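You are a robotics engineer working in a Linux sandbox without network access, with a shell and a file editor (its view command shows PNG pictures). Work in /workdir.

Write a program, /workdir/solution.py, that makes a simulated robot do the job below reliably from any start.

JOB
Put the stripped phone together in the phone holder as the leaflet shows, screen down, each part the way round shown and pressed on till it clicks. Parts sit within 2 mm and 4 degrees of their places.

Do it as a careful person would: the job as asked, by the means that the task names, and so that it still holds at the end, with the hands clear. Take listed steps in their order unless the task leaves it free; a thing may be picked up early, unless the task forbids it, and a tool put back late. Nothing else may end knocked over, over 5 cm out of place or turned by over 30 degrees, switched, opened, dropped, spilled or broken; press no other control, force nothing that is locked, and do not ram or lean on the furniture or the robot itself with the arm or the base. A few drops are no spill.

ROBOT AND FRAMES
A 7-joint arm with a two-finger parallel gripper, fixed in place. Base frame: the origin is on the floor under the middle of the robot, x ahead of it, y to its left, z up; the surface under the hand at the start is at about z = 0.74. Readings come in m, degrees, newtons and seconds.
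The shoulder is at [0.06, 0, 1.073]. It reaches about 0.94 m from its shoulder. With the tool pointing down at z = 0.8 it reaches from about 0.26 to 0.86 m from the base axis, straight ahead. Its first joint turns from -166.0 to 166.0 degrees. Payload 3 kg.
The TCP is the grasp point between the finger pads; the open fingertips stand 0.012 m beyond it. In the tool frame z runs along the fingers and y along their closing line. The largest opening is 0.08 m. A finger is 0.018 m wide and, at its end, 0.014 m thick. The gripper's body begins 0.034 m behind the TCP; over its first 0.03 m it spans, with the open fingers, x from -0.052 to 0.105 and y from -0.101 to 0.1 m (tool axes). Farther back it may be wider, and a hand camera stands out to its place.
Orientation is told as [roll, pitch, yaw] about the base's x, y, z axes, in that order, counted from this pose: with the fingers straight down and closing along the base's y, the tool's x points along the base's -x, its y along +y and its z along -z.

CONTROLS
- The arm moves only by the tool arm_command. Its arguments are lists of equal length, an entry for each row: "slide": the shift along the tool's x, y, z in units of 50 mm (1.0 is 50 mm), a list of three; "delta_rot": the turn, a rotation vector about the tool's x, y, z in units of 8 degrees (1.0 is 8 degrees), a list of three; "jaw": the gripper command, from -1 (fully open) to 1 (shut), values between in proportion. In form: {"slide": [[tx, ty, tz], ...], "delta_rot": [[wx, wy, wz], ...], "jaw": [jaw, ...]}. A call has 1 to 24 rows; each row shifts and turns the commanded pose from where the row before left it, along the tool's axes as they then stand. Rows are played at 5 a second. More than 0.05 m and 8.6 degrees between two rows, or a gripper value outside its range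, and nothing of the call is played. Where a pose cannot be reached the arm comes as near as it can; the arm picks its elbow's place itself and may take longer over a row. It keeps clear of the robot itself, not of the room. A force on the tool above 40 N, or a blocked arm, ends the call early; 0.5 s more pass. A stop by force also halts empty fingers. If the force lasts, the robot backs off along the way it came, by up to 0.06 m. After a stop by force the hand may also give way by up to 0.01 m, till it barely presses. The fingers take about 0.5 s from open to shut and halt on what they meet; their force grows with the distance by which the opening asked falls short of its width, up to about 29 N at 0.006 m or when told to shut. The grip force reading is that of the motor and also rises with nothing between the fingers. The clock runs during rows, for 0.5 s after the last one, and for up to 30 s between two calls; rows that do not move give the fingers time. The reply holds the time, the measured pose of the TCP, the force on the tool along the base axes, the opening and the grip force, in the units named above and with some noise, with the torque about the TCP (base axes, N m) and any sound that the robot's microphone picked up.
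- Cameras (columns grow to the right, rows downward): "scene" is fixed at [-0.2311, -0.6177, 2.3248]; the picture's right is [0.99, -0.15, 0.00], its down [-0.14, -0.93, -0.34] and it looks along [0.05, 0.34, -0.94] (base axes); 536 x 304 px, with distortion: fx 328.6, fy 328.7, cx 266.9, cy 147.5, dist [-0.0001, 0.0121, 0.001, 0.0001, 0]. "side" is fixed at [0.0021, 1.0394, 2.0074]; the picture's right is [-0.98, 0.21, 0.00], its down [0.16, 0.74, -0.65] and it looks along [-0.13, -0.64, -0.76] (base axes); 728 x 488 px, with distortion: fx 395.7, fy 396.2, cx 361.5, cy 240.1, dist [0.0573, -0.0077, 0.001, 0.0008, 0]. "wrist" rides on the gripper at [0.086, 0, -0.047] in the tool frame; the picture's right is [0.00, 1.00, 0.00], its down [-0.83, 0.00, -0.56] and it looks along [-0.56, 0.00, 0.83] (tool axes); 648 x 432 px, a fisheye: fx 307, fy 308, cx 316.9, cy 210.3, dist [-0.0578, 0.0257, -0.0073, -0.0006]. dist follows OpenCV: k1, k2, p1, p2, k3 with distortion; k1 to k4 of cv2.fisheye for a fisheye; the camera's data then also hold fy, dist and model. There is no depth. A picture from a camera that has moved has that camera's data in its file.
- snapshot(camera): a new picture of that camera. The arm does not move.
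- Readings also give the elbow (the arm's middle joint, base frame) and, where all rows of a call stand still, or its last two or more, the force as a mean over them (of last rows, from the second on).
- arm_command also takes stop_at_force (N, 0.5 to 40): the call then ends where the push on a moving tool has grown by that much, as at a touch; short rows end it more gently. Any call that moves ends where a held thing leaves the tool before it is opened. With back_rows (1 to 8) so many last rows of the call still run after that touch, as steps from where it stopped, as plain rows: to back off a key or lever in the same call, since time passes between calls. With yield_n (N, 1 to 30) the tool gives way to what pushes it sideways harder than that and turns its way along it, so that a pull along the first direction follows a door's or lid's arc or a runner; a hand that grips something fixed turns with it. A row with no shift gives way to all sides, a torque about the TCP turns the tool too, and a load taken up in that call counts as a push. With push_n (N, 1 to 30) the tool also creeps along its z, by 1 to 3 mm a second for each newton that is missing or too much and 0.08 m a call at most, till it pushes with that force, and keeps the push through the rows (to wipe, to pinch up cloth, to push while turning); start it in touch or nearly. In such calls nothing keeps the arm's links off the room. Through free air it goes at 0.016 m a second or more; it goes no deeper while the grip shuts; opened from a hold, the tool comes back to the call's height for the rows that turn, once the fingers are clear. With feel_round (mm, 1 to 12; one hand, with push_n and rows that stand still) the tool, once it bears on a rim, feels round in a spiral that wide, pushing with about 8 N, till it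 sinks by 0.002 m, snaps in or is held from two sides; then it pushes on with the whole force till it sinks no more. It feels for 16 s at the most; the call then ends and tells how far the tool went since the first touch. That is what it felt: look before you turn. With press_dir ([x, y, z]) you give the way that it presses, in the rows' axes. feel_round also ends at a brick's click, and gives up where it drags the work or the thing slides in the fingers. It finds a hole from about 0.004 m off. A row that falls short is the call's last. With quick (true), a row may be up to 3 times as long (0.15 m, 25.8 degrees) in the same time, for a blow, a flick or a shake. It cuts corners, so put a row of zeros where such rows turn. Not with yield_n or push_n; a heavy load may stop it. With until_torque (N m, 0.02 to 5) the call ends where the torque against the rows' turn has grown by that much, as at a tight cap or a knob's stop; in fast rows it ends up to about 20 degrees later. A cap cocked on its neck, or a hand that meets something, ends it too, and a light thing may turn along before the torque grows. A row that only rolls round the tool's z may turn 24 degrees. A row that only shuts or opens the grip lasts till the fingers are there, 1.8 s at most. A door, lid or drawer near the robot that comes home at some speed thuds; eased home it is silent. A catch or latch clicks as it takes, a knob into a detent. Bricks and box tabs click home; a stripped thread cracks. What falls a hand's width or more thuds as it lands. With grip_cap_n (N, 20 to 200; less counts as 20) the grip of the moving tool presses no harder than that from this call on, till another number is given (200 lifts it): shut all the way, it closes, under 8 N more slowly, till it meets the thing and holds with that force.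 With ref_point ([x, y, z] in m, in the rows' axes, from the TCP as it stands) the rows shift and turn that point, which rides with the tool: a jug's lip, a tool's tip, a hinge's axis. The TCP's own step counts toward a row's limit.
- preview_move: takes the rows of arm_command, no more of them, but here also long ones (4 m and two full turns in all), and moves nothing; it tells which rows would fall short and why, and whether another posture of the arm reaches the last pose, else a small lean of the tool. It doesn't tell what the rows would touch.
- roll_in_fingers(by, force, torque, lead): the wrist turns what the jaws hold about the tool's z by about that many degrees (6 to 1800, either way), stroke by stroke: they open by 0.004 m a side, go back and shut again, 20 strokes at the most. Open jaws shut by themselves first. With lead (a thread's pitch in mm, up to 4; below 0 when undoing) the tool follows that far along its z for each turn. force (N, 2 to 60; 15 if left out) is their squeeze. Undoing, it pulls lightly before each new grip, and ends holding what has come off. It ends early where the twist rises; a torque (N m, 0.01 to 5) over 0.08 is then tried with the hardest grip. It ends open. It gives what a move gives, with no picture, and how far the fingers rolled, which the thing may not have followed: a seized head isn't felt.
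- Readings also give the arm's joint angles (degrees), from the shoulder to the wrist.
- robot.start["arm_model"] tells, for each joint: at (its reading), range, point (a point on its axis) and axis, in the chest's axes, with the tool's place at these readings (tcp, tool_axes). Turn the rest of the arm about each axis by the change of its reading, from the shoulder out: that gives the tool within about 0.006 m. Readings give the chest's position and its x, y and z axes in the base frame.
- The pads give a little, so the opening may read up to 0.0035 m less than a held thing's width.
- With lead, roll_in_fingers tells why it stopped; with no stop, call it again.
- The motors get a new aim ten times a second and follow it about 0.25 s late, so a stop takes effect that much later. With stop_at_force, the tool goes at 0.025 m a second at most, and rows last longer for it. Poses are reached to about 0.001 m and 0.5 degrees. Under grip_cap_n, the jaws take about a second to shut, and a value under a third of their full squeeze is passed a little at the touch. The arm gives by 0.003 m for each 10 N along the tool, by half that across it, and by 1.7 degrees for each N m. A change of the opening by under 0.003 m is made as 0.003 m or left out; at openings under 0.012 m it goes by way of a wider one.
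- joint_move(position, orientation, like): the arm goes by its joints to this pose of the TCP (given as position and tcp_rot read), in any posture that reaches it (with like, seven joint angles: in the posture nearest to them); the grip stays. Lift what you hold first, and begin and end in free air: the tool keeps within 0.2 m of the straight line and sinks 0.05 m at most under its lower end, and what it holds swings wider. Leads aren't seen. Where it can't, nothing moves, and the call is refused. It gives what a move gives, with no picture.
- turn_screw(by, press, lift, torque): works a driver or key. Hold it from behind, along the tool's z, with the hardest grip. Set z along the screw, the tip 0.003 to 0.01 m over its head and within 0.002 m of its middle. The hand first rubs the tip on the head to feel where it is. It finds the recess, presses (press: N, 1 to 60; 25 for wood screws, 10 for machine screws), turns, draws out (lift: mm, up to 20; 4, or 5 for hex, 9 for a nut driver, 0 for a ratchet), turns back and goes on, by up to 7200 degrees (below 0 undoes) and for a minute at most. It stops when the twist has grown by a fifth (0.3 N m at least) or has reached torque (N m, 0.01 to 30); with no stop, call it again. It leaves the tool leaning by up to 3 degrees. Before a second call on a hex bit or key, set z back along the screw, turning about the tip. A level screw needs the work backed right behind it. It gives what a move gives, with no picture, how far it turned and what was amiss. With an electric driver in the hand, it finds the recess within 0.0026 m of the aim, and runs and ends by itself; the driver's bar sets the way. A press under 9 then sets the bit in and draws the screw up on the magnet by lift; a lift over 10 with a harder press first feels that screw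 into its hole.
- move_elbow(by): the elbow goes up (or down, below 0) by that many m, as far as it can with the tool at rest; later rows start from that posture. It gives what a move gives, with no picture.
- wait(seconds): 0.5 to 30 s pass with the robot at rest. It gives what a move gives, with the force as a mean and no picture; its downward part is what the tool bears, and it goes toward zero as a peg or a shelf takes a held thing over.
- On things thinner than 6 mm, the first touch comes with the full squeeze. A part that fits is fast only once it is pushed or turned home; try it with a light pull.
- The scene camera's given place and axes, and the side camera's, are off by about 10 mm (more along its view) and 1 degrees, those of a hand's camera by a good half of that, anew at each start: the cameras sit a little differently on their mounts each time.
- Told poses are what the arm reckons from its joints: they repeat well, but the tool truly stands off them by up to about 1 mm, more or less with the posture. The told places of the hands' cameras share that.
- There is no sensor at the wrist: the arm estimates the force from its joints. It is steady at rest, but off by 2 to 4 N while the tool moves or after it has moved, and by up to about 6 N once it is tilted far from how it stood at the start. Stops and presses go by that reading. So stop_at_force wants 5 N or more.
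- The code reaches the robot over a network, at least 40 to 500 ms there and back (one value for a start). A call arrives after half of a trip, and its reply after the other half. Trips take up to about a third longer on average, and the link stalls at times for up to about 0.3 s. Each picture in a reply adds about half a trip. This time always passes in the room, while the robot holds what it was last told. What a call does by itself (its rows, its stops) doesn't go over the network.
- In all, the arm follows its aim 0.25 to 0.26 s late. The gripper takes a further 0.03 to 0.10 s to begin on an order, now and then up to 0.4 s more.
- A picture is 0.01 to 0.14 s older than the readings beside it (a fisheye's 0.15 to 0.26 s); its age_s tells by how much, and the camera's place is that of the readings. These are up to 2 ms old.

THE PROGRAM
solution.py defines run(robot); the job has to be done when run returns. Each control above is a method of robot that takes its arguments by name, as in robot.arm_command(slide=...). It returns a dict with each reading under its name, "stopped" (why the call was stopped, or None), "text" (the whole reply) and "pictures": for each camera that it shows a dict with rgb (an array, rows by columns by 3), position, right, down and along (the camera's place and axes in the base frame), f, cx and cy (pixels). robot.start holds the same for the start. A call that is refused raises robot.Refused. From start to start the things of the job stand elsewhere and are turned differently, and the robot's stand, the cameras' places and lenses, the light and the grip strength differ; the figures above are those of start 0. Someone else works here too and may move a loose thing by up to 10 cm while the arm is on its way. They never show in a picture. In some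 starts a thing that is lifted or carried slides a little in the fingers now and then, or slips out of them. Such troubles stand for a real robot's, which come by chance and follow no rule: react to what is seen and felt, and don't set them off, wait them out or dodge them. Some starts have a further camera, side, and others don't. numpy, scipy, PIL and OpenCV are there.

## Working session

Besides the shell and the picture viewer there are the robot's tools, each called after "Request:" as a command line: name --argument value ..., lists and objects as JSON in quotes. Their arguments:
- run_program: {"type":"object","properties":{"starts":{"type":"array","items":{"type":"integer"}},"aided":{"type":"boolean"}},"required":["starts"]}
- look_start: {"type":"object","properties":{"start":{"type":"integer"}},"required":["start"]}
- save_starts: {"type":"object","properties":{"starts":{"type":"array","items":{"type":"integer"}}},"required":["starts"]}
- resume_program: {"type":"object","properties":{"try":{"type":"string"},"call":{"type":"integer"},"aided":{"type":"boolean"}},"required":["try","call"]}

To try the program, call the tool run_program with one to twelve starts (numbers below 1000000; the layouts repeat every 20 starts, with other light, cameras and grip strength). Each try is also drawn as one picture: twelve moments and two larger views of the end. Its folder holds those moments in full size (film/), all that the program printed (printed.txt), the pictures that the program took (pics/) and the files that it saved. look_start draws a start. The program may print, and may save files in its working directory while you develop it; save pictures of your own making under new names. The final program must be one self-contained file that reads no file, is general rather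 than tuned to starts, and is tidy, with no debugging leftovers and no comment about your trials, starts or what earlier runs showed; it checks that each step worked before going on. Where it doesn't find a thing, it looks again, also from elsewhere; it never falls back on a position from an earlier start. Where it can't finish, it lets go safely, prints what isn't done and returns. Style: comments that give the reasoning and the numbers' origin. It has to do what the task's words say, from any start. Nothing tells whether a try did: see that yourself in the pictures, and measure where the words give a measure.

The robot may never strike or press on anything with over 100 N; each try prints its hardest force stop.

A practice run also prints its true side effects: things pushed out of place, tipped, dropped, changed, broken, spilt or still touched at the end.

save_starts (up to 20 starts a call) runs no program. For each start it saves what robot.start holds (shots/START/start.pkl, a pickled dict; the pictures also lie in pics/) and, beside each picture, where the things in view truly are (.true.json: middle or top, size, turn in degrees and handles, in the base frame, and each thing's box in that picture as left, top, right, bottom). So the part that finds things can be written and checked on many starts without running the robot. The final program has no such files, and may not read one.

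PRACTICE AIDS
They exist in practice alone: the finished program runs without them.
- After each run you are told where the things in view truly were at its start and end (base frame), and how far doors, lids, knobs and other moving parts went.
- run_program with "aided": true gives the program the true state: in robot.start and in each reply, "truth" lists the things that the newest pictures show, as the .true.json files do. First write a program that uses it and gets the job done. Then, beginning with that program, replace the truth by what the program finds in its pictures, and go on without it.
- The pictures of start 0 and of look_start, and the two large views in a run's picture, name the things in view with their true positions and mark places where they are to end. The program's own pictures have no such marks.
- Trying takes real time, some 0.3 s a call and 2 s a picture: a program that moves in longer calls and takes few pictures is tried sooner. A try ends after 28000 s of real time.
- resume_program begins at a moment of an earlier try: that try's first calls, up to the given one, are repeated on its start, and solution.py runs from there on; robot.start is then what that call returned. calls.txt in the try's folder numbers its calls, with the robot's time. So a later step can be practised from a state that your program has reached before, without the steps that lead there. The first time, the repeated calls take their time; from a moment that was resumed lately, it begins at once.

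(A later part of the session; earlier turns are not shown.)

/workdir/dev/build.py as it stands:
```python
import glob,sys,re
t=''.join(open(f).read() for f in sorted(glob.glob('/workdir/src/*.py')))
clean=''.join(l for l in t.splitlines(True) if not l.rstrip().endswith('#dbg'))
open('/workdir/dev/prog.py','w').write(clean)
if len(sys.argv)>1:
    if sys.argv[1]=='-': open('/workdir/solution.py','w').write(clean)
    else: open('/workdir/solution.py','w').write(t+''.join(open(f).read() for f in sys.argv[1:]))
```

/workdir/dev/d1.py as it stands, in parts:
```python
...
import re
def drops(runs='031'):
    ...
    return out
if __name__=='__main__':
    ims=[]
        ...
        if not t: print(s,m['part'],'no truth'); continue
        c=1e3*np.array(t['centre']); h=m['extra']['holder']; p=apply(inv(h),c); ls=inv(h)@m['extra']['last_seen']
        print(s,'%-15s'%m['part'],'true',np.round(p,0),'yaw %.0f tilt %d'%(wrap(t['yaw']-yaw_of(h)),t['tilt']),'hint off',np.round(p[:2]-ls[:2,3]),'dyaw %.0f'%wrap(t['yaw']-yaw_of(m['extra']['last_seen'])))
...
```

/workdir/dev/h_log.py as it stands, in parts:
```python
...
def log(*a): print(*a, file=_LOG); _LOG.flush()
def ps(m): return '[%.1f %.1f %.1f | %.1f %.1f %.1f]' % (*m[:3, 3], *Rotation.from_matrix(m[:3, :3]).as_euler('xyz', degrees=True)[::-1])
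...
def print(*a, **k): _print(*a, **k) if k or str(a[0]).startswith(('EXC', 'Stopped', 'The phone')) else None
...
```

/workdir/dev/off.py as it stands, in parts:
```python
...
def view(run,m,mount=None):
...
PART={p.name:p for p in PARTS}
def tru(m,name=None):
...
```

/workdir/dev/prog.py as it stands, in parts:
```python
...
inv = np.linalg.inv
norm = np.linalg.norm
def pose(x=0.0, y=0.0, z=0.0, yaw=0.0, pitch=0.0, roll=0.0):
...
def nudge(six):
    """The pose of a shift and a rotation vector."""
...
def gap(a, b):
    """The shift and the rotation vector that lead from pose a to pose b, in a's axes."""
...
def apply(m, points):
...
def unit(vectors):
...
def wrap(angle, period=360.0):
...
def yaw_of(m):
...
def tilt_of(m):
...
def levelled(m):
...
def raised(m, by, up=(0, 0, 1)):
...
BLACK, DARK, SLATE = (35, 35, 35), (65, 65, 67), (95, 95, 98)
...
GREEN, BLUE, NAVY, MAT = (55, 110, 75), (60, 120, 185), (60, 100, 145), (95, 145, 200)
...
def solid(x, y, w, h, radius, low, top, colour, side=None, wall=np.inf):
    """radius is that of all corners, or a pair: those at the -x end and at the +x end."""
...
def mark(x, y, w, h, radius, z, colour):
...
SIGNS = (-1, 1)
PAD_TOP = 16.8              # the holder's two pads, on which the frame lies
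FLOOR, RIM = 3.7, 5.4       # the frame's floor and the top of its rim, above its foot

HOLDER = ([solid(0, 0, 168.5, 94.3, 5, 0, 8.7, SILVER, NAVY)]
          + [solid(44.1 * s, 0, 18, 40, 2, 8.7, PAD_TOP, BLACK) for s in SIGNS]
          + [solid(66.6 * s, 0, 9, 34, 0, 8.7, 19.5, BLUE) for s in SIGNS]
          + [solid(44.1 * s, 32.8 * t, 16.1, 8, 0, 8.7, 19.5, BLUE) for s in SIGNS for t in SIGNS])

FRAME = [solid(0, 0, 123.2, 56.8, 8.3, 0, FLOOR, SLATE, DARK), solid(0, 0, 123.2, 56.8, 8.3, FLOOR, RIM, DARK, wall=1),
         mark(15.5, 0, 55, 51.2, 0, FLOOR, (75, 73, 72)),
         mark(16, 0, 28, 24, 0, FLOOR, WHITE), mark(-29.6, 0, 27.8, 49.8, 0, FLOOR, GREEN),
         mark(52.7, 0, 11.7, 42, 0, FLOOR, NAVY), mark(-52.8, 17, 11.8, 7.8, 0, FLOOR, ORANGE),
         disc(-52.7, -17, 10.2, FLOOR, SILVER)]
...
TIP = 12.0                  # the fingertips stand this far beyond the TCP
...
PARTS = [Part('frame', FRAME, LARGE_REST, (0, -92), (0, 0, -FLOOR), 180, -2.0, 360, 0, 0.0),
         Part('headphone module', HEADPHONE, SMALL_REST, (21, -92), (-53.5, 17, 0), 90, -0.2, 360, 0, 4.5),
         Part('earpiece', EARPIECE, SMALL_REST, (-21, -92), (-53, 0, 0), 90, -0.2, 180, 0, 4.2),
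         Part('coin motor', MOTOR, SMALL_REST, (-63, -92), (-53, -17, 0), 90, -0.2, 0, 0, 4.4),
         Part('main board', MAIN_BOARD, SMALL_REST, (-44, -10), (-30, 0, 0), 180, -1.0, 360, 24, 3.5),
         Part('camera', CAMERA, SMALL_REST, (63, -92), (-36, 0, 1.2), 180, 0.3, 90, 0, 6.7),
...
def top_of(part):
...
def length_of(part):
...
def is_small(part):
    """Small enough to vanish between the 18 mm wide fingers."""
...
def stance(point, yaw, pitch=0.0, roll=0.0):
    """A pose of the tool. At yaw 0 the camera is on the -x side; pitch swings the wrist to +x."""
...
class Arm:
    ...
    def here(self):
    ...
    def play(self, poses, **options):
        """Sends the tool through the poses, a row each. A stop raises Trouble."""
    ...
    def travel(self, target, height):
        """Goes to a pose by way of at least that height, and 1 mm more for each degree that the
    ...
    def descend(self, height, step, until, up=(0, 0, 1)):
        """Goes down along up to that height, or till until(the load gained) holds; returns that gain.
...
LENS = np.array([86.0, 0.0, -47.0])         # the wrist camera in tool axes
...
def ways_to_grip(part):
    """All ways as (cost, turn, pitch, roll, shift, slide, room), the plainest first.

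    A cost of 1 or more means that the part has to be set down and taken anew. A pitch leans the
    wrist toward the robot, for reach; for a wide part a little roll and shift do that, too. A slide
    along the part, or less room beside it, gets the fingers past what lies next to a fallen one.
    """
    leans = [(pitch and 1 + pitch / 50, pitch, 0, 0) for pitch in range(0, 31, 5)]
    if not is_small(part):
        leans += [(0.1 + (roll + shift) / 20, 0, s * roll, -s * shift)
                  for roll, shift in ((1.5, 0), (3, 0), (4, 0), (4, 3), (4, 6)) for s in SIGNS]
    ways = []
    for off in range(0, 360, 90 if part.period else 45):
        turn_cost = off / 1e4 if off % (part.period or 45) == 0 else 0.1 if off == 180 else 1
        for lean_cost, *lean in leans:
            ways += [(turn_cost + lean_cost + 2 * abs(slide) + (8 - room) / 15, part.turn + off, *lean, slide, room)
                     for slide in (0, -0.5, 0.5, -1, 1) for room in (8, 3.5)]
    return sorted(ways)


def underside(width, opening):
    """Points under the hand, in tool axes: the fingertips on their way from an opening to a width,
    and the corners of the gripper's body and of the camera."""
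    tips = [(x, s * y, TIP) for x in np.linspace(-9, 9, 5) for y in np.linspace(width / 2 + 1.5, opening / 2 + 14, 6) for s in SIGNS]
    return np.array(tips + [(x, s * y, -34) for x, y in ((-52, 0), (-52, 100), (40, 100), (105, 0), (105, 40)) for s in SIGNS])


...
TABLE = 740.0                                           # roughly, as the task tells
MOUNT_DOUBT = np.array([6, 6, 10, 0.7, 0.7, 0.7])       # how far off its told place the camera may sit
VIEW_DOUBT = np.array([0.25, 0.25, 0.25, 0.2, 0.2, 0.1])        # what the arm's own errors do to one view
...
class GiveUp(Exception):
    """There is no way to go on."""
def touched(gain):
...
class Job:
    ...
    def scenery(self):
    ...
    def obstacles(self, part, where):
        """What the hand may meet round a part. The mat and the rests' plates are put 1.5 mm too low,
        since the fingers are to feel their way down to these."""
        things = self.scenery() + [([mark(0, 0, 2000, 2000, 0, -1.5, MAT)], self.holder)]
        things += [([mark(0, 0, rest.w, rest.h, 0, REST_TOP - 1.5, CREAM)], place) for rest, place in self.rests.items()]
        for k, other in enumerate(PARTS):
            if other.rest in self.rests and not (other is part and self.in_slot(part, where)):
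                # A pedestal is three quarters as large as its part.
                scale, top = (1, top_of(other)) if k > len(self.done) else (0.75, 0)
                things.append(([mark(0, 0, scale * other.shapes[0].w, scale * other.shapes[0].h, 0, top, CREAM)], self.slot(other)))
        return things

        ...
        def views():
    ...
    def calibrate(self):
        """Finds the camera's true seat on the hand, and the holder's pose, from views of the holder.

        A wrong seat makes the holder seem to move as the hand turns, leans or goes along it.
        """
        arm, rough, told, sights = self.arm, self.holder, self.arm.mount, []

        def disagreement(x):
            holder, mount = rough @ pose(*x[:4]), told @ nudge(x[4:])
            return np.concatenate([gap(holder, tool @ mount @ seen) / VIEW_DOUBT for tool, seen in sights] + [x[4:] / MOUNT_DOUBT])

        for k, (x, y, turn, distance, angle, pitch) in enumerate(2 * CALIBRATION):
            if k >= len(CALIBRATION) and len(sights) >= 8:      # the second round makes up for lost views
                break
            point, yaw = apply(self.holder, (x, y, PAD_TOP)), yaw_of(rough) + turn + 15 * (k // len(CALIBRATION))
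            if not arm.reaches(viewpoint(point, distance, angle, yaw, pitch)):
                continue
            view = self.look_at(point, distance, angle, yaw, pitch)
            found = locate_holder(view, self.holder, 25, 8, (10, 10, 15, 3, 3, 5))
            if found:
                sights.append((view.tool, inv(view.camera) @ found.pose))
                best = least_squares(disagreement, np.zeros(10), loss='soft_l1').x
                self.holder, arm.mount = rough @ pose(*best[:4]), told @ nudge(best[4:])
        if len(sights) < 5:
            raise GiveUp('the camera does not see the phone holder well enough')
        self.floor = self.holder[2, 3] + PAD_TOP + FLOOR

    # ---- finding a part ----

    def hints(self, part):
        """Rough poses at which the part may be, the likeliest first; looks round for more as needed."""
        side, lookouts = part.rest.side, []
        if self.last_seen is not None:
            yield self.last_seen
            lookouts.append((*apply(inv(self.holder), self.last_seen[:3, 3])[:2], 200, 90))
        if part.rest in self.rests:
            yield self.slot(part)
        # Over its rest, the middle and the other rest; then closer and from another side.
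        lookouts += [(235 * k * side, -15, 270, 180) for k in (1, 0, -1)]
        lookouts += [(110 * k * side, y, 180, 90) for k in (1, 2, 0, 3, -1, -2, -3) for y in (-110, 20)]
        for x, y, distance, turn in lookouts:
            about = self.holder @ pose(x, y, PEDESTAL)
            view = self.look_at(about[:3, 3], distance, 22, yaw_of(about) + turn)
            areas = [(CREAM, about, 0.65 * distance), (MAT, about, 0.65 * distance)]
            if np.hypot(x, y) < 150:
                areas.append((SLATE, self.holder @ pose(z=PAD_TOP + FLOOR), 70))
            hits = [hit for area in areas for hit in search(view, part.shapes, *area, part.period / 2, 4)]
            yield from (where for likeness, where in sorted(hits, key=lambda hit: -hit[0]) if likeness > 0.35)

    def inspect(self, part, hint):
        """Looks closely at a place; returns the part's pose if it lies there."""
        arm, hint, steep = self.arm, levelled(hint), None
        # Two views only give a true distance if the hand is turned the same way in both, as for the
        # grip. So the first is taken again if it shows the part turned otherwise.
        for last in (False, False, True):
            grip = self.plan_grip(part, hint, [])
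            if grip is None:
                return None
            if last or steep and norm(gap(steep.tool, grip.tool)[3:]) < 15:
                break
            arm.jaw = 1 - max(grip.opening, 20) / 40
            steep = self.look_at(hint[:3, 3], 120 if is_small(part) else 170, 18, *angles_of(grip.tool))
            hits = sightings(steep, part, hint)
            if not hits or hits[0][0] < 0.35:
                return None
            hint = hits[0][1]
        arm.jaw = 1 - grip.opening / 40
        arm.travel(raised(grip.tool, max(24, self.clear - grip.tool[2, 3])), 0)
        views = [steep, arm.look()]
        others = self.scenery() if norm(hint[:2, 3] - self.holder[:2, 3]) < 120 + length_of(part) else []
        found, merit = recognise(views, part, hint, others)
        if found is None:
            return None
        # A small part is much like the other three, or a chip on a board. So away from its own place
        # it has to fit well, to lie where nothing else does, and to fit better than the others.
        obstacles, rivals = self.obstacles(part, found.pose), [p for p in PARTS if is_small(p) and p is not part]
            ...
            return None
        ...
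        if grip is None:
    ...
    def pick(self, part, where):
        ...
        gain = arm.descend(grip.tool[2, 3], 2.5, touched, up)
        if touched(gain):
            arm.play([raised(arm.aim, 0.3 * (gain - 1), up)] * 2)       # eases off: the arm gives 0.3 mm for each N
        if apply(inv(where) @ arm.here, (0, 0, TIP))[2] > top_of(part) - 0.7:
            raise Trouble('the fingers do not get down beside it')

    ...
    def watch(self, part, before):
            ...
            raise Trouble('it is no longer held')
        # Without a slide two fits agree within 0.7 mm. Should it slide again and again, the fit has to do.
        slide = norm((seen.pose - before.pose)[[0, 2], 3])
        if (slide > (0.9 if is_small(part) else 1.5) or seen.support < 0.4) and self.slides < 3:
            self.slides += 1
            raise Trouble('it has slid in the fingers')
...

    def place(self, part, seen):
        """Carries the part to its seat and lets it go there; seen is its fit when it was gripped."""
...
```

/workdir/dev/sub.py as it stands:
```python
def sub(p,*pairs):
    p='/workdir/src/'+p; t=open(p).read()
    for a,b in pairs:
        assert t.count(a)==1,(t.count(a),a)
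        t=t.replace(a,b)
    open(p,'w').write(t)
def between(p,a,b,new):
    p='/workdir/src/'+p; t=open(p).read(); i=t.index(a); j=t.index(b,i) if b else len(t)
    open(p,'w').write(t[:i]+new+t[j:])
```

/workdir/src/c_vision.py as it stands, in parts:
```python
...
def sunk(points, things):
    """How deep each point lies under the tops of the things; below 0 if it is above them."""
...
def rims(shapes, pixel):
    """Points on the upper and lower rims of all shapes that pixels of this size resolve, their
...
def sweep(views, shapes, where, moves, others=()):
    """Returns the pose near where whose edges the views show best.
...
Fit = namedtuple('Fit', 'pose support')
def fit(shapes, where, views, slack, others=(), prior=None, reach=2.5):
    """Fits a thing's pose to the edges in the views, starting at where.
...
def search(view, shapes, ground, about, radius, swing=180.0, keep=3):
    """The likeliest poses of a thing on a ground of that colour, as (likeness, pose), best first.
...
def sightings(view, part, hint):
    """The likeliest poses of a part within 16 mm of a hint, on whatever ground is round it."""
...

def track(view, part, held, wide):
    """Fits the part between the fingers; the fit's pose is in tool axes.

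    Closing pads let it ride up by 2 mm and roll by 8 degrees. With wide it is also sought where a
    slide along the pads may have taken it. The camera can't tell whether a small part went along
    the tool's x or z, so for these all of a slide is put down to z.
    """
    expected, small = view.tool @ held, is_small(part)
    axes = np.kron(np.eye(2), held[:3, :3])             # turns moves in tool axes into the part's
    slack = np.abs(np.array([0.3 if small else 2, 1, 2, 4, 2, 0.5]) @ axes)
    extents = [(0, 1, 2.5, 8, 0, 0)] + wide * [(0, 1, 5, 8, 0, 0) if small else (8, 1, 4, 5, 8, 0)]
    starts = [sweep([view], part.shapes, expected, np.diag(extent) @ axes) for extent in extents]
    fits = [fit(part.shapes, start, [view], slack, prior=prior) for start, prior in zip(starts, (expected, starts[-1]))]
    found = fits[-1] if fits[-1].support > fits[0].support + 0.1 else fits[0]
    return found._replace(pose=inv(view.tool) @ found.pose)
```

```bash
cd /workdir; python - <<'E'
import glob,re,collections,numpy as np
D=collections.defaultdict(list)
for f in sorted(glob.glob('runs/03[01]*/log.txt')):
    cur=None;k=0
    for l in open(f):
        m=re.match(r'==== (.*?)( \d+)?$',l.strip())
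        if m: cur=m.group(1)
        m=re.match(r"\s+(in hand|watch) \[(.*?)\] \[(.*?)\] (\S+)",l)
        if m:
            k=0 if m.group(1)=='in hand' else k+1
            D[cur,k].append([*map(float,m.group(2).split()),*map(float,m.group(3).split()),float(m.group(4)),int(f[5:8]),int(f.split('start')[1].split('/')[0])])
for key in D:
    a=np.array(D[key]); x,z=a[:,0],a[:,2]; lat=0.48*x+0.88*z; al=0.88*x-0.48*z
    q=lambda v:'%5.2f..%5.2f sd %.2f'%(*np.percentile(v,[5,95]),1.48*np.median(np.abs(v-np.median(v))))
    print('%-17s %d n%2d x %s | z %s | across %s | along %s | sup %.2f-%.2f'%(*key,len(a),q(x),q(z),q(lat),q(al),a[:,6].min(),np.median(a[:,6])))
    if key[1]:
        for r,la,l2 in zip(a,lat,al):
            if np.hypot(r[0],r[2])>0.7: print('        big',r[7:],'x %.1f z %.1f across %.1f along %.1f sup %.2f'%(r[0],r[2],la,l2,r[6]))
E
```

```text
frame             0 n46 x -0.40.. 0.29 sd 0.16 | z -0.40.. 0.21 sd 0.17 | across -0.40.. 0.18 sd 0.19 | along -0.27.. 0.33 sd 0.13 | sup 0.59-0.64
frame             1 n28 x -0.13.. 0.06 sd 0.04 | z -0.02.. 1.88 sd 0.04 | across -0.00.. 1.64 sd 0.01 | along -0.92.. 0.06 sd 0.06 | sup 0.58-0.64
        big [ 30. 100.] x 0.0 z 3.1 across 2.8 along -1.5 sup 0.66
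        big [ 30. 102.] x 0.0 z 2.8 across 2.5 along -1.3 sup 0.63
frame             2 n25 x  0.02.. 0.20 sd 0.03 | z -0.23..-0.02 sd 0.04 | across -0.10.. 0.02 sd 0.04 | along  0.05.. 0.28 sd 0.07 | sup 0.56-0.62
headphone module  0 n26 x -0.08.. 0.10 sd 0.04 | z -1.96.. 0.08 sd 0.81 | across -1.73.. 0.04 sd 0.69 | along -0.07.. 0.94 sd 0.44 | sup 0.73-0.83
headphone module  1 n21 x -0.20.. 0.02 sd 0.03 | z -0.18.. 0.06 sd 0.10 | across -0.28.. 0.03 sd 0.10 | along -0.11.. 0.08 sd 0.04 | sup 0.82-0.88
headphone module  2 n21 x -0.01.. 0.06 sd 0.03 | z -0.01.. 0.32 sd 0.10 | across  0.01.. 0.29 sd 0.14 | along -0.10.. 0.04 sd 0.04 | sup 0.61-0.78
earpiece          0 n22 x  0.00.. 0.05 sd 0.01 | z -1.06.. 0.02 sd 0.41 | across -0.92.. 0.03 sd 0.36 | along  0.03.. 0.53 sd 0.17 | sup 0.66-0.94
earpiece          1 n22 x  0.00.. 0.03 sd 0.01 | z -0.16.. 0.09 sd 0.07 | across -0.14.. 0.09 sd 0.06 | along -0.02.. 0.08 sd 0.03 | sup 0.57-0.93
        big [30. 18.] x 0.1 z 1.2 across 1.1 along -0.5 sup 0.64
earpiece          2 n21 x -0.03.. 0.01 sd 0.00 | z -0.42.. 0.07 sd 0.12 | across -0.37.. 0.06 sd 0.12 | along -0.03.. 0.19 sd 0.04 | sup 0.49-0.63
coin motor        0 n21 x -0.08.. 0.09 sd 0.03 | z -1.10.. 0.01 sd 0.33 | across -0.99.. 0.01 sd 0.37 | along  0.00.. 0.54 sd 0.21 | sup 0.82-0.91
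coin motor        1 n21 x  0.02.. 0.10 sd 0.03 | z -0.25.. 0.04 sd 0.07 | across -0.20.. 0.06 sd 0.06 | along  0.02.. 0.16 sd 0.05 | sup 0.87-0.96
coin motor        2 n21 x -0.06.. 0.08 sd 0.06 | z -0.13.. 0.12 sd 0.06 | across -0.10.. 0.14 sd 0.04 | along -0.12.. 0.09 sd 0.07 | sup 0.77-0.90
main board        0 n29 x -0.15.. 0.54 sd 0.27 | z -1.06.. 0.02 sd 0.30 | across -0.76.. 0.06 sd 0.27 | along -0.03.. 0.90 sd 0.22 | sup 0.67-0.74
main board        1 n18 x -0.14.. 0.13 sd 0.09 | z -0.09.. 0.07 sd 0.05 | across -0.06.. 0.07 sd 0.04 | along -0.16.. 0.16 sd 0.09 | sup 0.72-0.76
main board        2 n18 x -0.25.. 0.16 sd 0.08 | z -0.10.. 0.10 sd 0.07 | across -0.07.. 0.02 sd 0.04 | along -0.26.. 0.18 sd 0.11 | sup 0.68-0.73
camera            0 n21 x -0.13..-0.04 sd 0.03 | z -1.46.. 0.40 sd 0.59 | across -1.35.. 0.31 sd 0.52 | along -0.26.. 0.65 sd 0.31 | sup 0.52-0.66
camera            1 n21 x -0.08.. 0.01 sd 0.03 | z -0.04.. 0.17 sd 0.04 | across -0.04.. 0.12 sd 0.04 | along -0.11.. 0.03 sd 0.04 | sup 0.47-0.67
        big [30.  8.] x -0.1 z -1.1 across -1.0 along 0.5 sup 0.67
camera            2 n20 x -0.04.. 0.02 sd 0.01 | z -0.53.. 0.01 sd 0.07 | across -0.46.. 0.00 sd 0.07 | along -0.01.. 0.27 sd 0.06 | sup 0.55-0.65
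charging board    0 n27 x -1.33.. 0.68 sd 0.65 | z -2.03.. 0.86 sd 0.49 | across -1.51.. 0.20 sd 0.55 | along -1.66.. 1.34 sd 0.78 | sup 0.53-0.76
charging board    1 n19 x -0.36.. 0.39 sd 0.24 | z -0.21.. 0.25 sd 0.18 | across -0.12.. 0.09 sd 0.05 | along -0.45.. 0.44 sd 0.26 | sup 0.56-0.67
        big [ 31. 121.] x 0.8 z -0.6 across -0.1 along 1.0 sup 0.64
charging board    2 n19 x -0.32.. 0.38 sd 0.16 | z -0.25.. 0.12 sd 0.12 | across -0.11.. 0.03 sd 0.02 | along -0.33.. 0.46 sd 0.18 | sup 0.49-0.68
        big [ 31. 121.] x -0.8 z 0.5 across 0.1 along -1.0 sup 0.68
inner cover       0 n30 x -0.74.. 0.47 sd 0.21 | z -1.41.. 0.00 sd 0.49 | across -1.39.. 0.00 sd 0.38 | along -0.42.. 0.75 sd 0.24 | sup 0.83-0.88
inner cover       1 n17 x -0.76.. 0.01 sd 0.10 | z -0.05.. 0.09 sd 0.03 | across -0.29.. 0.04 sd 0.05 | along -0.67.. 0.02 sd 0.10 | sup 0.76-0.92
        big [ 30. 117.] x -0.8 z 0.1 across -0.3 along -0.8 sup 0.76
        big [ 31. 127.] x -0.8 z -0.1 across -0.4 along -0.6 sup 0.85
inner cover       2 n17 x -0.02.. 0.50 sd 0.09 | z -0.15..-0.02 sd 0.03 | across -0.07.. 0.21 sd 0.02 | along  0.01.. 0.44 sd 0.08 | sup 0.85-0.92
        big [ 30. 117.] x 0.8 z -0.2 across 0.2 along 0.8 sup 0.92
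loudspeaker       0 n30 x -0.27.. 1.30 sd 0.52 | z -1.53.. 0.19 sd 0.39 | across -0.90.. 0.19 sd 0.28 | along -0.17.. 1.71 sd 0.46 | sup 0.37-0.94
loudspeaker       1 n20 x -1.15.. 0.39 sd 0.33 | z -0.18.. 0.57 sd 0.15 | across -0.26.. 0.07 sd 0.04 | along -1.23.. 0.43 sd 0.35 | sup 0.59-0.79
        big [ 30. 100.] x -1.1 z 0.4 across -0.2 along -1.2 sup 0.77
        big [30.  8.] x -1.6 z 0.6 across -0.3 along -1.6 sup 0.94
        big [ 31. 122.] x -0.7 z 0.1 across -0.3 along -0.7 sup 0.86
        big [ 31. 124.] x -0.4 z 0.8 across 0.6 along -0.7 sup 0.59
loudspeaker       2 n19 x -0.47.. 1.90 sd 0.19 | z -1.29.. 0.29 sd 0.10 | across -0.23.. 0.04 sd 0.04 | along -0.55.. 2.29 sd 0.20 | sup 0.57-0.75
        big [ 30. 114.] x -0.7 z 0.4 across 0.1 along -0.8 sup 0.75
        big [ 31. 124.] x 1.5 z -1.0 across -0.2 along 1.8 sup 0.59
        big [ 31. 124.] x 2.1 z -1.4 across -0.2 along 2.6 sup 0.58
        big [ 31. 124.] x 1.9 z -1.3 across -0.2 along 2.3 sup 0.59
        big [ 31. 124.] x 1.6 z -1.2 across -0.3 along 2.0 sup 0.57
battery           0 n19 x -0.46.. 0.45 sd 0.22 | z -0.54.. 0.34 sd 0.33 | across -0.57.. 0.21 sd 0.27 | along -0.58.. 0.45 sd 0.25 | sup 0.86-0.90
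battery           1 n14 x -0.52.. 0.04 sd 0.24 | z  0.04.. 0.45 sd 0.13 | across  0.04.. 0.18 sd 0.04 | along -0.67.. 0.02 sd 0.26 | sup 0.76-0.84
        big [ 30. 117.] x -0.5 z 0.5 across 0.2 along -0.7 sup 0.83
battery           2 n14 x -0.57.. 0.33 sd 0.16 | z -0.27.. 0.22 sd 0.10 | across -0.15.. 0.06 sd 0.06 | along -0.62.. 0.42 sd 0.17 | sup 0.75-0.81
back shell        0 n22 x -0.16.. 0.34 sd 0.17 | z -0.69.. 0.20 sd 0.38 | across -0.64.. 0.14 sd 0.31 | along -0.13.. 0.46 sd 0.19 | sup 0.82-0.88
back shell        1 n16 x  0.01.. 0.10 sd 0.02 | z -0.16.. 0.04 sd 0.06 | across -0.11.. 0.05 sd 0.03 | along  0.01.. 0.17 sd 0.06 | sup 0.77-0.87
back shell        2 n16 x -0.16..-0.01 sd 0.02 | z -0.04.. 0.12 sd 0.07 | across -0.07.. 0.09 sd 0.05 | along -0.15..-0.00 sd 0.04 | sup 0.73-0.83
```

```bash
cd /workdir; grep -B14 -A8 "passed its limit" runs/031_start120/log.txt | cut -c1-200 | grep -v truth | head -30; echo; grep -B14 -A8 "passed its limit" runs/031_start127/log.txt | cut -c1-200| grep -v truth| head -30; grep -A22 "TROUBLE INJECTED drop 464" runs/031_start127/log.txt | cut -c1-170;  grep -A62 "TROUBLE INJECTED drop 693" runs/031_start127/log.txt | grep -v "truth [^l]" | cut -c1-170 | head -30
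```

```text
  gripped 52.1 of 53.0, 19 N, load 1
  in hand [ 0.49 -0.04 -0.51] [-0.73  0.22 -0.07] 0.75
  injected at [-109.6 -14.0 40.1 | 0.8 -0.3 -0.1]
  TROUBLE INJECTED drop 296
  inspect [-109.7 -14.1 10.8 | 0.8 0.0 0.0] ['0.72', '0.34']
  recognised ('[-130.7 -18.7 0.1 | 0.9 0.3 -0.2]', '0.80') 1.53
  again [-130.7 -18.7 -0.2 | 0.8 0.5 -0.0] 0.77
  grip 180 [-0.0 -0.0 -0.8 | 180.0 0.0 0.0] opening 61.0 True spare 290
  descent 17.1:0 15.2:1 12.9:1 9.8:0 7.7:0 5.5:1 2.8:1 0.8:3 0.8:4  [-0.23 -0.37 -0.78]
      #319 arm_command: stopped in row 1: the force on the tool passed its limit at 40 N (the readings are from after the stop); the commanded pose is now the measured one
  TROUBLE the arm stopped: stopped in row 1: the force on the tool passed its limit at 40 N (the readings are from after the stop); the commanded pose is now the measured one 319
  inspect [-130.5 -18.6 -0.2 | 0.8 0.0 0.0] ['0.85', '0.39']
  recognised ('[-131.0 -18.6 -0.3 | 0.8 -0.4 0.2]', '0.81') 1.66
  again [-131.1 -18.6 -0.1 | 0.6 -0.4 -0.1] 0.80
  grip 360 [-0.0 -0.0 -1.0 | -0.0 0.0 -0.0] opening 61.0 True spare 290
  descent 18.1:-1 15.4:-0 13.3:-0 10.3:-0 8.1:0 5.0:1 2.8:1 0.9:3 0.9:3  [ 0.3  -0.22 -0.92]
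  gripped 52.1 of 53.0, 19 N, load 3

  descent 17.8:0 15.3:0 12.1:0 10.2:-1 7.0:0 4.9:1 3.0:1 -0.1:0  [-0.04  0.5   0.05]
  gripped 58.9 of 59.9, 18 N, load 1
  in hand [ 0.34  0.06 -0.34] [-0.15 -0.26 -0.05] 0.88
  watch [ 0.   -0.01 -0.03] [ 0.03  0.05 -0.01] 0.86 opening 58.9
  holder at hover [-0.18 -0.47 -0.44  0.    0.    0.06] 0.79
  down [ 0.15 -0.28 -5.04  0.1  -0.4  -0.48] 9.2:2 8.8:2 8.0:4 
  watch [-0.17 -0.   -0.04] [0.3  1.55 0.04] 0.83 opening 58.9
      #1112 arm_command: stopped in row 4: the force on the tool passed its limit at 40 N (the readings are from after the stop); the commanded pose is now the measured one
  TROUBLE the arm stopped: stopped in row 4: the force on the tool passed its limit at 40 N (the readings are from after the stop); the commanded pose is now the measured one 1112
  inspect [0.1 0.4 19.5 | 0.0 0.0 0.0] ['0.59', '0.46']
  recognised ('[-0.2 1.0 21.3 | -0.2 0.1 0.2]', '0.77') 1.36
  TROUBLE INJECTED drop 464
      truth square camera [443, 375, 765] (-46.0, 0)
      truth narrow charging board [361, 447, 745] (-51.0, 24)
  inspect [-124.2 -5.8 10.8 | -4.3 0.0 0.0] ['0.56', '0.46']
  recognised ('[-146.3 -6.4 1.7 | -5.6 23.4 0.2]', '0.81') 1.40
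  again [-146.3 -6.4 1.8 | -5.5 24.3 -0.1] 0.76
  grip 360 [-4.5 -0.0 -1.0 | -0.0 0.0 0.0] opening 51.5 False spare 266
  descent 18.0:2 16.0:1 13.6:1 11.7:1 9.1:0 7.2:-0 4.6:0 2.4:2 1.4:1  [-0.14 -0.33 -1.56]
      #487 arm_command: stopped in row 2: the held thing left the tool; the commanded pose is now the measured one
  TROUBLE the arm stopped: stopped in row 2: the held thing left the tool; the commanded pose is now the measured one 487
      truth narrow charging board [353, 459, 746] (-54.0, 0)
  inspect [-146.4 -6.4 1.9 | -5.5 0.0 0.0] ['0.42', '0.37']
  inspect [-149.0 -17.8 1.9 | 137.4 0.0 0.0] ['0.44', '0.41']
  recognised None 0.61
  inspect [-194.3 -7.6 10.8 | -5.3 0.0 0.0] ['0.45', '0.45']
  recognised None 0.59
  overview -146 -6 0.86(-160 -6) 0.61(-187 78) 0.58(-160 -7) 0.56(-186 91) 0.55(-52 24) 0.53(-36 15) 0.49(-160 -6) 0.49(-43 -10) 0.63(19 -12) 0.56(-22 -20) 0.56(25 5) 0.5
  inspect [-159.5 -5.9 10.8 | -8.6 0.0 0.0] ['0.85', '0.46']
  recognised ('[-160.2 -3.4 3.4 | -8.8 -0.2 0.0]', '0.81') 1.65
  again [-160.1 -3.5 3.5 | -8.8 -1.0 0.1] 0.77
  grip 180 [0.0 -0.0 -1.0 | 180.0 0.0 0.0] opening 51.5 True spare 248
  descent 17.5:-0 15.3:1 11.8:2 10.1:0 7.9:-1 5.5:0 2.3:2 1.1:4  [-0.38 -0.22 -1.09]
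  gripped 43.1 of 43.5, 18 N, load 2
  TROUBLE INJECTED drop 693
      truth long loudspeaker [431, 458, 743] (-123.0, 35)
  inspect [-66.3 40.6 10.8 | -2.7 0.0 0.0] ['0.34', '0.31']
  inspect [-185.8 83.0 10.8 | -5.3 0.0 0.0] ['0.41', '0.41']
  recognised None 0.60
  overview -66 41 0.72(-101 45) 0.67(-100 46) 0.60(1 22) 0.59(0 22) 0.78(-102 44) 0.71(-100 46) 0.50(26 22) 0.49(25 22) 0.36(-4 1) 0.34(-5 -31) 0.34(5 2) 0.32(-24 -25)
  inspect [-101.9 44.4 10.8 | -77.1 0.0 0.0] ['0.73', '0.65']
  recognised ('[-104.1 52.2 0.0 | -77.9 34.3 -0.0]', '0.92') 1.65
  again [-104.2 52.1 0.3 | -77.9 34.9 -0.1] 0.92
  grip 180 [-4.5 0.0 1.5 | 180.0 20.0 0.0] opening 61.5 False spare 245
  descent 18.0:-0 14.4:1 12.2:2 8.9:1 6.5:1 4.5:0 2.1:0 1.1:7  [ 0.67  0.35 -1.52]
  gripped 52.4 of 53.5, 18 N, load 4
      truth long loudspeaker [431, 458, 743] (-123.0, 34)
  in hand [ 1.26 -0.03 -0.37] [ 0.85 -1.32 -0.14] 0.93
  TROUBLE it has to be taken anew 726
  lay aside [0.0 -105.0 0.0 | -0.0 0.0 0.0]
  down [ 1.51 -0.59 -1.62  0.47  0.2   0.07] 13.7:0 13.0:-0 11.1:1 10.0:1 9.2:1 8.2:0 6.7:-0 5.3:-0 5.0:3 5.0:6 
      truth long loudspeaker [394, 276, 743] (-44.0, 35)
  inspect [0.0 -105.0 0.0 | -0.0 0.0 0.0] ['0.81', '0.64']
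  recognised ('[-2.3 -104.4 0.3 | 1.5 34.3 0.9]', '0.91') 1.72
  again [-2.3 -104.4 0.5 | 1.4 35.4 0.1] 0.96
  grip 180 [0.0 -0.0 1.5 | 180.0 20.0 0.0] opening 61.5 False spare 346
  descent 17.9:-1 15.0:-1 12.3:-1 9.9:-0 6.5:-1 4.8:0 1.7:-1 0.4:2  [ 0.5  -0.16 -0.51]
  gripped 52.7 of 53.5, 18 N, load 5
  in hand [ 0.04 -0.04 -0.25] [ 0.28 -0.3  -0.11] 1.00
  TROUBLE it has to be taken anew 765
  lay aside [0.0 -105.0 0.0 | -0.0 0.0 0.0]
  down [ 1.43 -0.11 -0.2  -0.03 -0.1   0.07] 13.8:0 13.0:1 11.9:1 10.0:1 9.0:1 7.9:-0 6.9:-0 4.8:-0 3.9:-0 3.8:2 3.7:5 
      truth long loudspeaker [395, 274, 743] (-45.0, 0)
  inspect [0.0 -105.0 0.0 | -0.0 0.0 0.0] ['0.83', '0.65']
```

```bash
cd /workdir/dev; python - <<'E'
from sub import *
between('c_vision.py','def sightings(','def track(','''def sightings(view, part, hint):
    """The likeliest poses of a part near a hint, on whatever ground is round it."""
    plan = view.plan(hint, 20, (length_of(part) + 20) / 40)
    ground = np.median(np.vstack([plan[0], plan[-1], plan[:, 0], plan[:, -1]]), axis=0)
    if is_small(part):                      # 16 mm keeps off its like, which lies 42 mm away on the rest
        return search(view, part.shapes, ground, hint, 16, part.period / 2, keep=2)
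    return [hit for colour in (ground, None) for hit in search(view, part.shapes, colour, hint, 35, keep=2)]


def recognise(views, part, hint, others):
    """Fits a part near a level hint to a steep view and any further ones. Returns the best fit,
    and a merit by which it can be compared with other parts in the same place."""
    body, hits = part.shapes[0], sightings(views[0], part, hint)
    loose, turn = 1.5 + length_of(part) / 40, 6 if part.period else 0

    def best(rise, give):
        fits = [Fit(hint, 0.0)]
        for _, where in hits:
            # One view leaves the distance open, so the part may lie anywhere along its line of sight.
            sight = unit(apply(inv(where), views[0].camera[:3, 3]))
            pitch, roll = np.minimum(35, np.degrees(rise / np.array([body.w, body.h])))
            where = sweep(views, part.shapes, where, [*np.diag((loose, loose, 0, roll, pitch, turn)), (*14 * sight, 0, 0, 0)], others)
            found = fit(part.shapes, where, views, (3, 3, 3, give, give, turn), others, reach=3)
            # Sunk into other things it would have hardly any edges left to miss.
            if np.median(sunk(apply(found.pose, rims([body], 1)[0]), others)) < 1.2:
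                fits.append(found)
        return max(fits, key=lambda f: f.support)

    found = best(0, 0.3)
    # A part that has fallen may lean on something, one end up to 26 mm above the other. The tilt
    # of a small one hardly shows, so there it is only believed if a level fit fails.
    if found.support < (0.55 if is_small(part) else 0.85 if len(views) > 1 else 0.65):
        leaning = best(26, 4)
        if leaning.support > found.support + 0.05:
            found = leaning
    return found, found.support + max((likeness for likeness, _ in hits), default=0)


''')
E
python build.py; cat > d3.py <<'E'
from d1 import *
def scen(m):
    e=m['extra']; k=[p.name for p in PARTS].index(m['part'])
    return [(HOLDER,e['holder'])]+[(p.shapes,e['holder']@e['frame']@pose(*p.seat)@pose(z=FLOOR)) for p in PARTS[:k]]
def rep(f,part,t):
    c=1e3*np.array(t['centre']); d=apply(f.pose,(0,0,top_of(part)/2))-c
    return 'sup %.2f d %-18s yaw %+4.0f tilt %2.0f'%(f.support,np.round(d,0),wrap(yaw_of(f.pose)-t['yaw'],part.period or 1e-9),tilt_of(f.pose))
if __name__=='__main__':
  for s,ms in drops()[int(sys.argv[1])::2]:
    m=ms[0]; v=view('',m); t=tru(m); part=PART[m['part']]; hint=levelled(m['extra']['last_seen']); o=scen(m)
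    t0=time.time(); f,_=recognise([v],part,hint,o); line='%s %-15s t%-3d %s %.0fs'%(s,part.name,t['tilt'],rep(f,part,t),time.time()-t0)
    v2=view('',ms[1])
    if norm(gap(v.tool,v2.tool)[3:])<15 and norm(gap(v.tool,v2.tool)[:2])<120:
        t0=time.time(); f,_=recognise([v,v2],part,levelled(f.pose),o); line+=' || %s %.0fs'%(rep(f,part,t),time.time()-t0)
    print(line,flush=True)
E
export OMP_NUM_THREADS=1 OPENBLAS_NUM_THREADS=1; python d3.py 0 > /tmp/o0 & python d3.py 1 > /tmp/o1; wait; sort /tmp/o0 /tmp/o1 -k2,3
```

```text
120 back shell      t6   sup 0.73 d [ 0. -0. -2.]      yaw   -0 tilt  0 2s || sup 0.88 d [ 0.  0. -0.]      yaw   +0 tilt  5 6s
124 back shell      t10  sup 0.67 d [ 1. -1. -2.]      yaw   +1 tilt  0 3s || sup 0.91 d [-0. -1. -0.]      yaw   -1 tilt 10 6s
127 back shell      t10  sup 0.94 d [ 0. -0.  0.]      yaw   +0 tilt 10 4s
124 battery         t11  sup 0.80 d [ 1. -0.  2.]      yaw   -0 tilt  0 2s
120 battery         t5   sup 0.76 d [ 0.  0. -3.]      yaw   -0 tilt  0 2s
127 battery         t5   sup 0.83 d [ 1.  0. -2.]      yaw   -0 tilt  0 2s || sup 0.92 d [1. 0. 0.]         yaw   -0 tilt  5 6s
120 charging board  t177 sup 0.28 d [-10.  12.   0.]   yaw  -10 tilt 58 3s || sup 0.13 d [-23.  10.   2.]   yaw  +13 tilt  0 5s
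121 charging board  t0   sup 0.83 d [ 0. -0.  2.]      yaw   +1 tilt  0 2s
122 charging board  t0   sup 0.97 d [0. 0. 0.]         yaw   +1 tilt  0 2s || sup 0.87 d [1. 0. 1.]         yaw   +1 tilt  0 3s
123 charging board  t6   sup 0.67 d [ 1. -2.  3.]      yaw   -1 tilt  0 2s
124 charging board  t3   sup 0.78 d [ 0. -1.  1.]      yaw   -1 tilt  0 2s
126 charging board  t7   sup 0.73 d [-0. -0.  2.]      yaw   -1 tilt  0 2s
127 charging board  t24  sup 0.67 d [ 1. -0.  1.]      yaw   -1 tilt  0 2s || sup 0.81 d [ 1. -0. -0.]      yaw   +0 tilt 23 5s
121 frame           t0   sup 0.89 d [-0.  1.  0.]      yaw   +0 tilt  0 2s || sup 0.74 d [-0.  0.  0.]      yaw   +0 tilt  0 5s
124 frame           t0   sup 0.86 d [-0.  0.  0.]      yaw   -0 tilt  0 2s || sup 0.79 d [0. 0. 0.]         yaw   -0 tilt  0 6s
125 frame           t1   sup 0.90 d [1. 0. 0.]         yaw   -0 tilt  0 2s || sup 0.83 d [ 1. -0.  0.]      yaw   -1 tilt  1 6s
127 frame           t16  sup 0.82 d [ 0. -0.  1.]      yaw   -0 tilt 17 4s || sup 0.71 d [ 0. -1.  1.]      yaw   -0 tilt 16 6s
120 frame           t21  sup 0.92 d [ 0. -0.  1.]      yaw   -0 tilt 22 3s
129 frame           t4   sup 0.77 d [0. 2. 2.]         yaw   -0 tilt  5 3s || sup 0.71 d [-0.  2.  2.]      yaw   -0 tilt  4 6s
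122 frame           t6   sup 0.86 d [0. 1. 1.]         yaw   +0 tilt  6 3s || sup 0.76 d [-0.  1. -0.]      yaw   +0 tilt  6 6s
128 frame           t6   sup 0.67 d [-0.  0. -1.]      yaw   -0 tilt  2 2s || sup 0.80 d [0. 0. 1.]         yaw   -0 tilt  6 6s
123 frame           t7   sup 0.89 d [ 0. -2. -0.]      yaw   +0 tilt  7 4s || sup 0.82 d [ 0. -1. -0.]      yaw   +0 tilt  7 6s
126 frame           t8   sup 0.82 d [-0.  1.  2.]      yaw   -0 tilt  8 3s || sup 0.71 d [-0.  1.  2.]      yaw   -0 tilt  8 6s
120 inner cover     t0   sup 0.96 d [ 0. -1.  1.]      yaw   -0 tilt  0 2s || sup 0.95 d [ 0. -1.  0.]      yaw   +0 tilt  0 3s
122 inner cover     t18  sup 0.44 d [ 57. -45.  17.]   yaw   -1 tilt  0 4s
123 inner cover     t6   sup 0.69 d [ 1. -1.  2.]      yaw   -1 tilt  1 2s
124 inner cover     t0   sup 0.96 d [ 1. -1.  0.]      yaw   -0 tilt  0 2s || sup 0.92 d [ 1. -1.  1.]      yaw   -0 tilt  0 3s
126 inner cover     t0   sup 0.96 d [ 1. -0.  3.]      yaw   +0 tilt  0 2s || sup 0.89 d [1. 0. 4.]         yaw   +0 tilt  0 3s
127 inner cover     t26  sup 0.34 d [ 35. -59.  21.]   yaw   +8 tilt  0 4s || sup 0.31 d [ 38. -61.  16.]   yaw  +11 tilt 10 6s
120 loudspeaker     t0   sup 0.98 d [ 1. -1.  1.]      yaw   +0 tilt  0 1s || sup 0.93 d [ 1. -0.  0.]      yaw   +0 tilt  0 2s
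123 loudspeaker     t0   sup 0.69 d [ 3. -5. 12.]      yaw   +2 tilt 11 2s
124 loudspeaker     t0   sup 0.96 d [ 1. -0.  1.]      yaw   -0 tilt  0 1s || sup 0.98 d [ 1. -0.  1.]      yaw   -0 tilt  0 2s
122 loudspeaker     t3   sup 0.98 d [ 0.  1. -1.]      yaw   -2 tilt  0 1s
127 loudspeaker     t35  sup 0.92 d [ 1. -0.  1.]      yaw   +0 tilt 35 3s
126 loudspeaker     t8   sup 0.49 d [ 3. -3. 13.]      yaw   +3 tilt  0 3s
120 main board      t0   sup 0.83 d [ 1. -1.  2.]      yaw   -0 tilt  0 3s || sup 0.80 d [ 1. -1.  0.]      yaw   -0 tilt  0 6s
121 main board      t0   sup 0.87 d [-1.  0.  0.]      yaw   -0 tilt  0 2s || sup 0.85 d [-1.  1. -0.]      yaw   -0 tilt  0 6s
122 main board      t18  sup 0.85 d [-0.  1.  1.]      yaw   -0 tilt 18 4s || sup 0.83 d [-0.  1.  1.]      yaw   -0 tilt 18 7s
123 main board      t0   sup 0.74 d [ 0. -2. -0.]      yaw   -0 tilt  0 3s
124 main board      t0   sup 0.79 d [1. 0. 0.]         yaw   +0 tilt  0 3s
125 main board      t180 sup 0.22 d [ 74. -34.   7.]   yaw  +93 tilt  0 4s || sup 0.13 d [ 75. -31.  15.]   yaw  +82 tilt  0 6s
126 main board      t0   sup 0.71 d [1. 0. 3.]         yaw   -0 tilt  0 3s || sup 0.72 d [1. 0. 2.]         yaw   -0 tilt  1 7s
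127 main board      t0   sup 0.82 d [0. 0. 0.]         yaw   -0 tilt  0 3s
128 main board      t0   sup 0.78 d [-0.  0.  1.]      yaw   +0 tilt  0 2s
```

```bash
cd /workdir/dev; cat > ed.py <<'E'
from sub import *
between('c_vision.py','def track(',None,'''def track(view, part, held, wide):
    """Fits the part between the fingers; the fit's pose is in tool axes.

    Closing pads let it ride up by 2 mm and roll by 8 degrees, but don't shift it along the tool's x.
    With wide it is also sought where a slide along the pads may have taken it. The camera can't
    tell whether a small part went along x or z, so for these all of a slide is put down to z.
    """
    expected, small = view.tool @ held, is_small(part)
    axes = np.kron(np.eye(2), held[:3, :3])             # turns moves in tool axes into the part's
    slack = np.abs(np.array([0.3, 1, 2, 4, 2, 0.5]) @ axes)
    found = fit(part.shapes, sweep([view], part.shapes, expected, np.diag((0, 1, 2.5, 8, 0, 0)) @ axes), [view], slack, prior=expected)
    if wide:
        moves = np.diag((0, 1, 5, 8, 0, 0) if small else (8, 1, 4, 5, 8, 0)) @ axes
        slid = fit(part.shapes, sweep([view], part.shapes, expected, moves), [view], slack)
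        if slid.support > found.support + 0.1:
            found = slid
    return found._replace(pose=inv(view.tool) @ found.pose)
''')
sub('e_job.py',
('''    tips = [(x, s * y, TIP) for x in np.linspace(-9, 9, 5) for y in np.linspace(width / 2 + 1.5, opening / 2 + 14, 6) for s in SIGNS]
''','''    ys = np.linspace(width / 2 + 1.5, opening / 2 + 14, 12)     # close enough not to miss the frame's thin rim
    tips = [(x, s * y, TIP) for x in np.linspace(-9, 9, 9) for y in ys for s in SIGNS]
'''),
('''        """What the hand may meet round a part. The mat and the rests' plates are put 1.5 mm too low,
        since the fingers are to feel their way down to these."""
        things = self.scenery() + [([mark(0, 0, 2000, 2000, 0, -1.5, MAT)], self.holder)]
''','''        """What the hand may meet round a part. The mat, the rests' plates and the frame's floor are
        put 1.5 mm too low, since the fingers are to feel their way down to these."""
        tray = [FRAME[0]._replace(top=FLOOR - 1.5), FRAME[1]]
        things = [(tray if shapes is FRAME else shapes, place) for shapes, place in self.scenery()]
        things.append(([mark(0, 0, 2000, 2000, 0, -1.5, MAT)], self.holder))
'''),
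('''        A wrong seat makes the holder seem to move as the hand turns, leans or goes along it.
        """
        arm, rough, told, sights = self.arm, self.holder, self.arm.mount, []

        def disagreement(x):
            holder, mount = rough @ pose(*x[:4]), told @ nudge(x[4:])
            return np.concatenate([gap(holder, tool @ mount @ seen) / VIEW_DOUBT for tool, seen in sights] + [x[4:] / MOUNT_DOUBT])

''','''        A wrong seat makes the holder seem to move as the hand turns, leans or goes along it. That
        leaves the heights in doubt by 1 or 2 mm, which a touch on one of its pads settles.
        """
        arm, rough, told, sights = self.arm, self.holder, self.arm.mount, []

        def solve(height, doubt):
            def disagreement(x):
                holder, mount = rough @ pose(*x[:4]), told @ nudge(x[4:])
                return np.concatenate([gap(holder, tool @ mount @ seen) / VIEW_DOUBT for tool, seen in sights]
                                      + [x[4:] / MOUNT_DOUBT, [(holder[2, 3] - height) / doubt]])

            best = least_squares(disagreement, np.zeros(10), loss='soft_l1').x
            self.holder, arm.mount = rough @ pose(*best[:4]), told @ nudge(best[4:])
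            if len(sights) > 7: log('  solved', ps(self.holder), 'mount', best[4:], len(sights), np.abs(disagreement(best)[:-7].reshape(-1, 6) * VIEW_DOUBT).max(0))  #dbg

'''),
('''                best = least_squares(disagreement, np.zeros(10), loss='soft_l1').x
                self.holder, arm.mount = rough @ pose(*best[:4]), told @ nudge(best[4:])
        if len(sights) < 5:
            raise GiveUp('the camera does not see the phone holder well enough')
        self.floor = self.holder[2, 3] + PAD_TOP + FLOOR
        log('holder', ps(self.holder), 'mount', best[4:], len(sights), np.abs(disagreement(best)[:-6].reshape(-1, 6) * VIEW_DOUBT).max(0))  #dbg
''','''                solve(TABLE, 30)
        if len(sights) < 5:
            raise GiveUp('the camera does not see the phone holder well enough')

        over_pad = stance(apply(self.holder, (-PAD_X, 0, PAD_TOP + TIP + 5)), yaw_of(self.holder) + 180)
        arm.jaw = 1
        arm.travel(over_pad, self.clear)
        arm.trace = ''  #dbg
        if arm.descend(over_pad[2, 3] - 12, 1.3, lambda gain: gain > 7) <= 7:
            raise GiveUp('the phone holder is not felt where it is seen')
        seen = self.holder[2, 3]  #dbg
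        solve(arm.here[2, 3] - TIP - PAD_TOP, 0.05)
        self.floor = self.holder[2, 3] + PAD_TOP + FLOOR
        log('holder', ps(self.holder), 'felt - seen %.1f' % (self.holder[2, 3] - seen), arm.trace)  #dbg
'''),
('''            if np.hypot(x, y) < 150:
                areas.append((SLATE, self.holder @ pose(z=PAD_TOP + FLOOR), 70))
''','''            if not is_small(part):
                areas.append((None, about, 0.65 * distance))
            if np.hypot(x, y) < 150:
                areas.append((SLATE if is_small(part) else None, self.holder @ pose(z=PAD_TOP + FLOOR), 70))
'''),
('''        arm, hint, steep = self.arm, levelled(hint), None
''','''        arm, hint, steep = self.arm, levelled(hint), None
        others = self.scenery() if norm(hint[:2, 3] - self.holder[:2, 3]) < 140 + length_of(part) else []
'''),
('''            hits = sightings(steep, part, hint)
            log('  inspect', ps(inv(self.holder) @ hint), ['%.2f' % h[0] for h in hits])  #dbg
            if not hits or hits[0][0] < 0.35:
                return None
            hint = hits[0][1]
''','''            found = recognise([steep], part, hint, others)[0]
            log('  inspect', ps(inv(self.holder) @ hint), ps(inv(self.holder) @ found.pose), '%.2f' % found.support)  #dbg
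            if found.support < 0.4:
                return None
            # One view gives no good height, so the hint only moves onto the part's line of sight.
            hint = levelled(raised(found.pose, hint[2, 3] - found.pose[2, 3], steep.camera[:3, 3] - found.pose[:3, 3]))
'''),
('''        others = self.scenery() if norm(hint[:2, 3] - self.holder[:2, 3]) < 120 + length_of(part) else []
        found, merit = recognise(views, part, hint, others)
        log('  recognised', found and (ps(inv(self.holder) @ found.pose), '%.2f' % found.support), '%.2f' % merit)  #dbg
        if found is None:
            return None
''','''        found, merit = recognise(views, part, hint, others)
        log('  recognised', (ps(inv(self.holder) @ found.pose), '%.2f' % found.support), '%.2f' % merit)  #dbg
        if found.support < 0.5:             # which is more than it gets the wrong way round or upside down
            return None
'''),
('''        if touched(gain):
            arm.play([raised(arm.aim, 0.3 * (gain - 1), up)] * 2)       # eases off: the arm gives 0.3 mm for each N
''','''        if gain > 2.5:      # eases off, lest the closing fingers jam on the ground; the arm gives 0.3 mm for each N
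            arm.play([raised(arm.aim, 0.3 * (gain - 1), up)] * 2)
'''),
('''        # Without a slide two fits agree within 0.7 mm. Should it slide again and again, the fit has to do.
        slide = norm((seen.pose - before.pose)[[0, 2], 3])
        if (slide > (0.9 if is_small(part) else 1.5) or seen.support < 0.4) and self.slides < 3:
''','''        # Without a slide two fits agree within 0.5 mm across the line of sight, and 2.5 mm along it.
        # Should it slide again and again, the fit has to do.
        shift, sight = (seen.pose - before.pose)[:3, 3], unit(before.pose[:3, 3] - LENS)
        if (norm(np.cross(shift, sight)) > 0.85 or norm(shift) > 3 or seen.support < 0.4) and self.slides < 3:
'''))
sub('b_models.py',
('''PAD_TOP = 16.8              # the holder's two pads, on which the frame lies
''','''PAD_X, PAD_TOP = 44.1, 16.8     # the holder's two pads, on which the frame lies
'''),
('''FLOOR, RIM = 3.7, 5.4       # the''','''FLOOR, RIM = 3.7, 5.4           # the'''),
('solid(44.1 * s, 0, 18','solid(PAD_X * s, 0, 18'),('solid(44.1 * s, 32.8','solid(PAD_X * s, 32.8'))
E
python ed.py; cd ..; python dev/build.py dev/h_log.py dev/h_y.py; python -m pyflakes dev/prog.py; sed -i 's/t\[0\] if t and out != .ok. else ..))/(list(map(int, t[0][0])), *t[0][1:]) if t and out != "ok" else ""))/' dev/h_y.py; grep -n OUTCOME dev/h_y.py; python dev/build.py dev/h_log.py dev/h_y.py; python -m py_compile solution.py
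```

```text
39:        if fault or out != 'ok': log('OUTCOME %-16s %-4s calls %d-%d %s %s' % (part.name, fault, n, robot.n, out, (list(map(int, t[0][0])), *t[0][1:]) if t and out != "ok" else ""))
python3.13: No module named pyflakes
```

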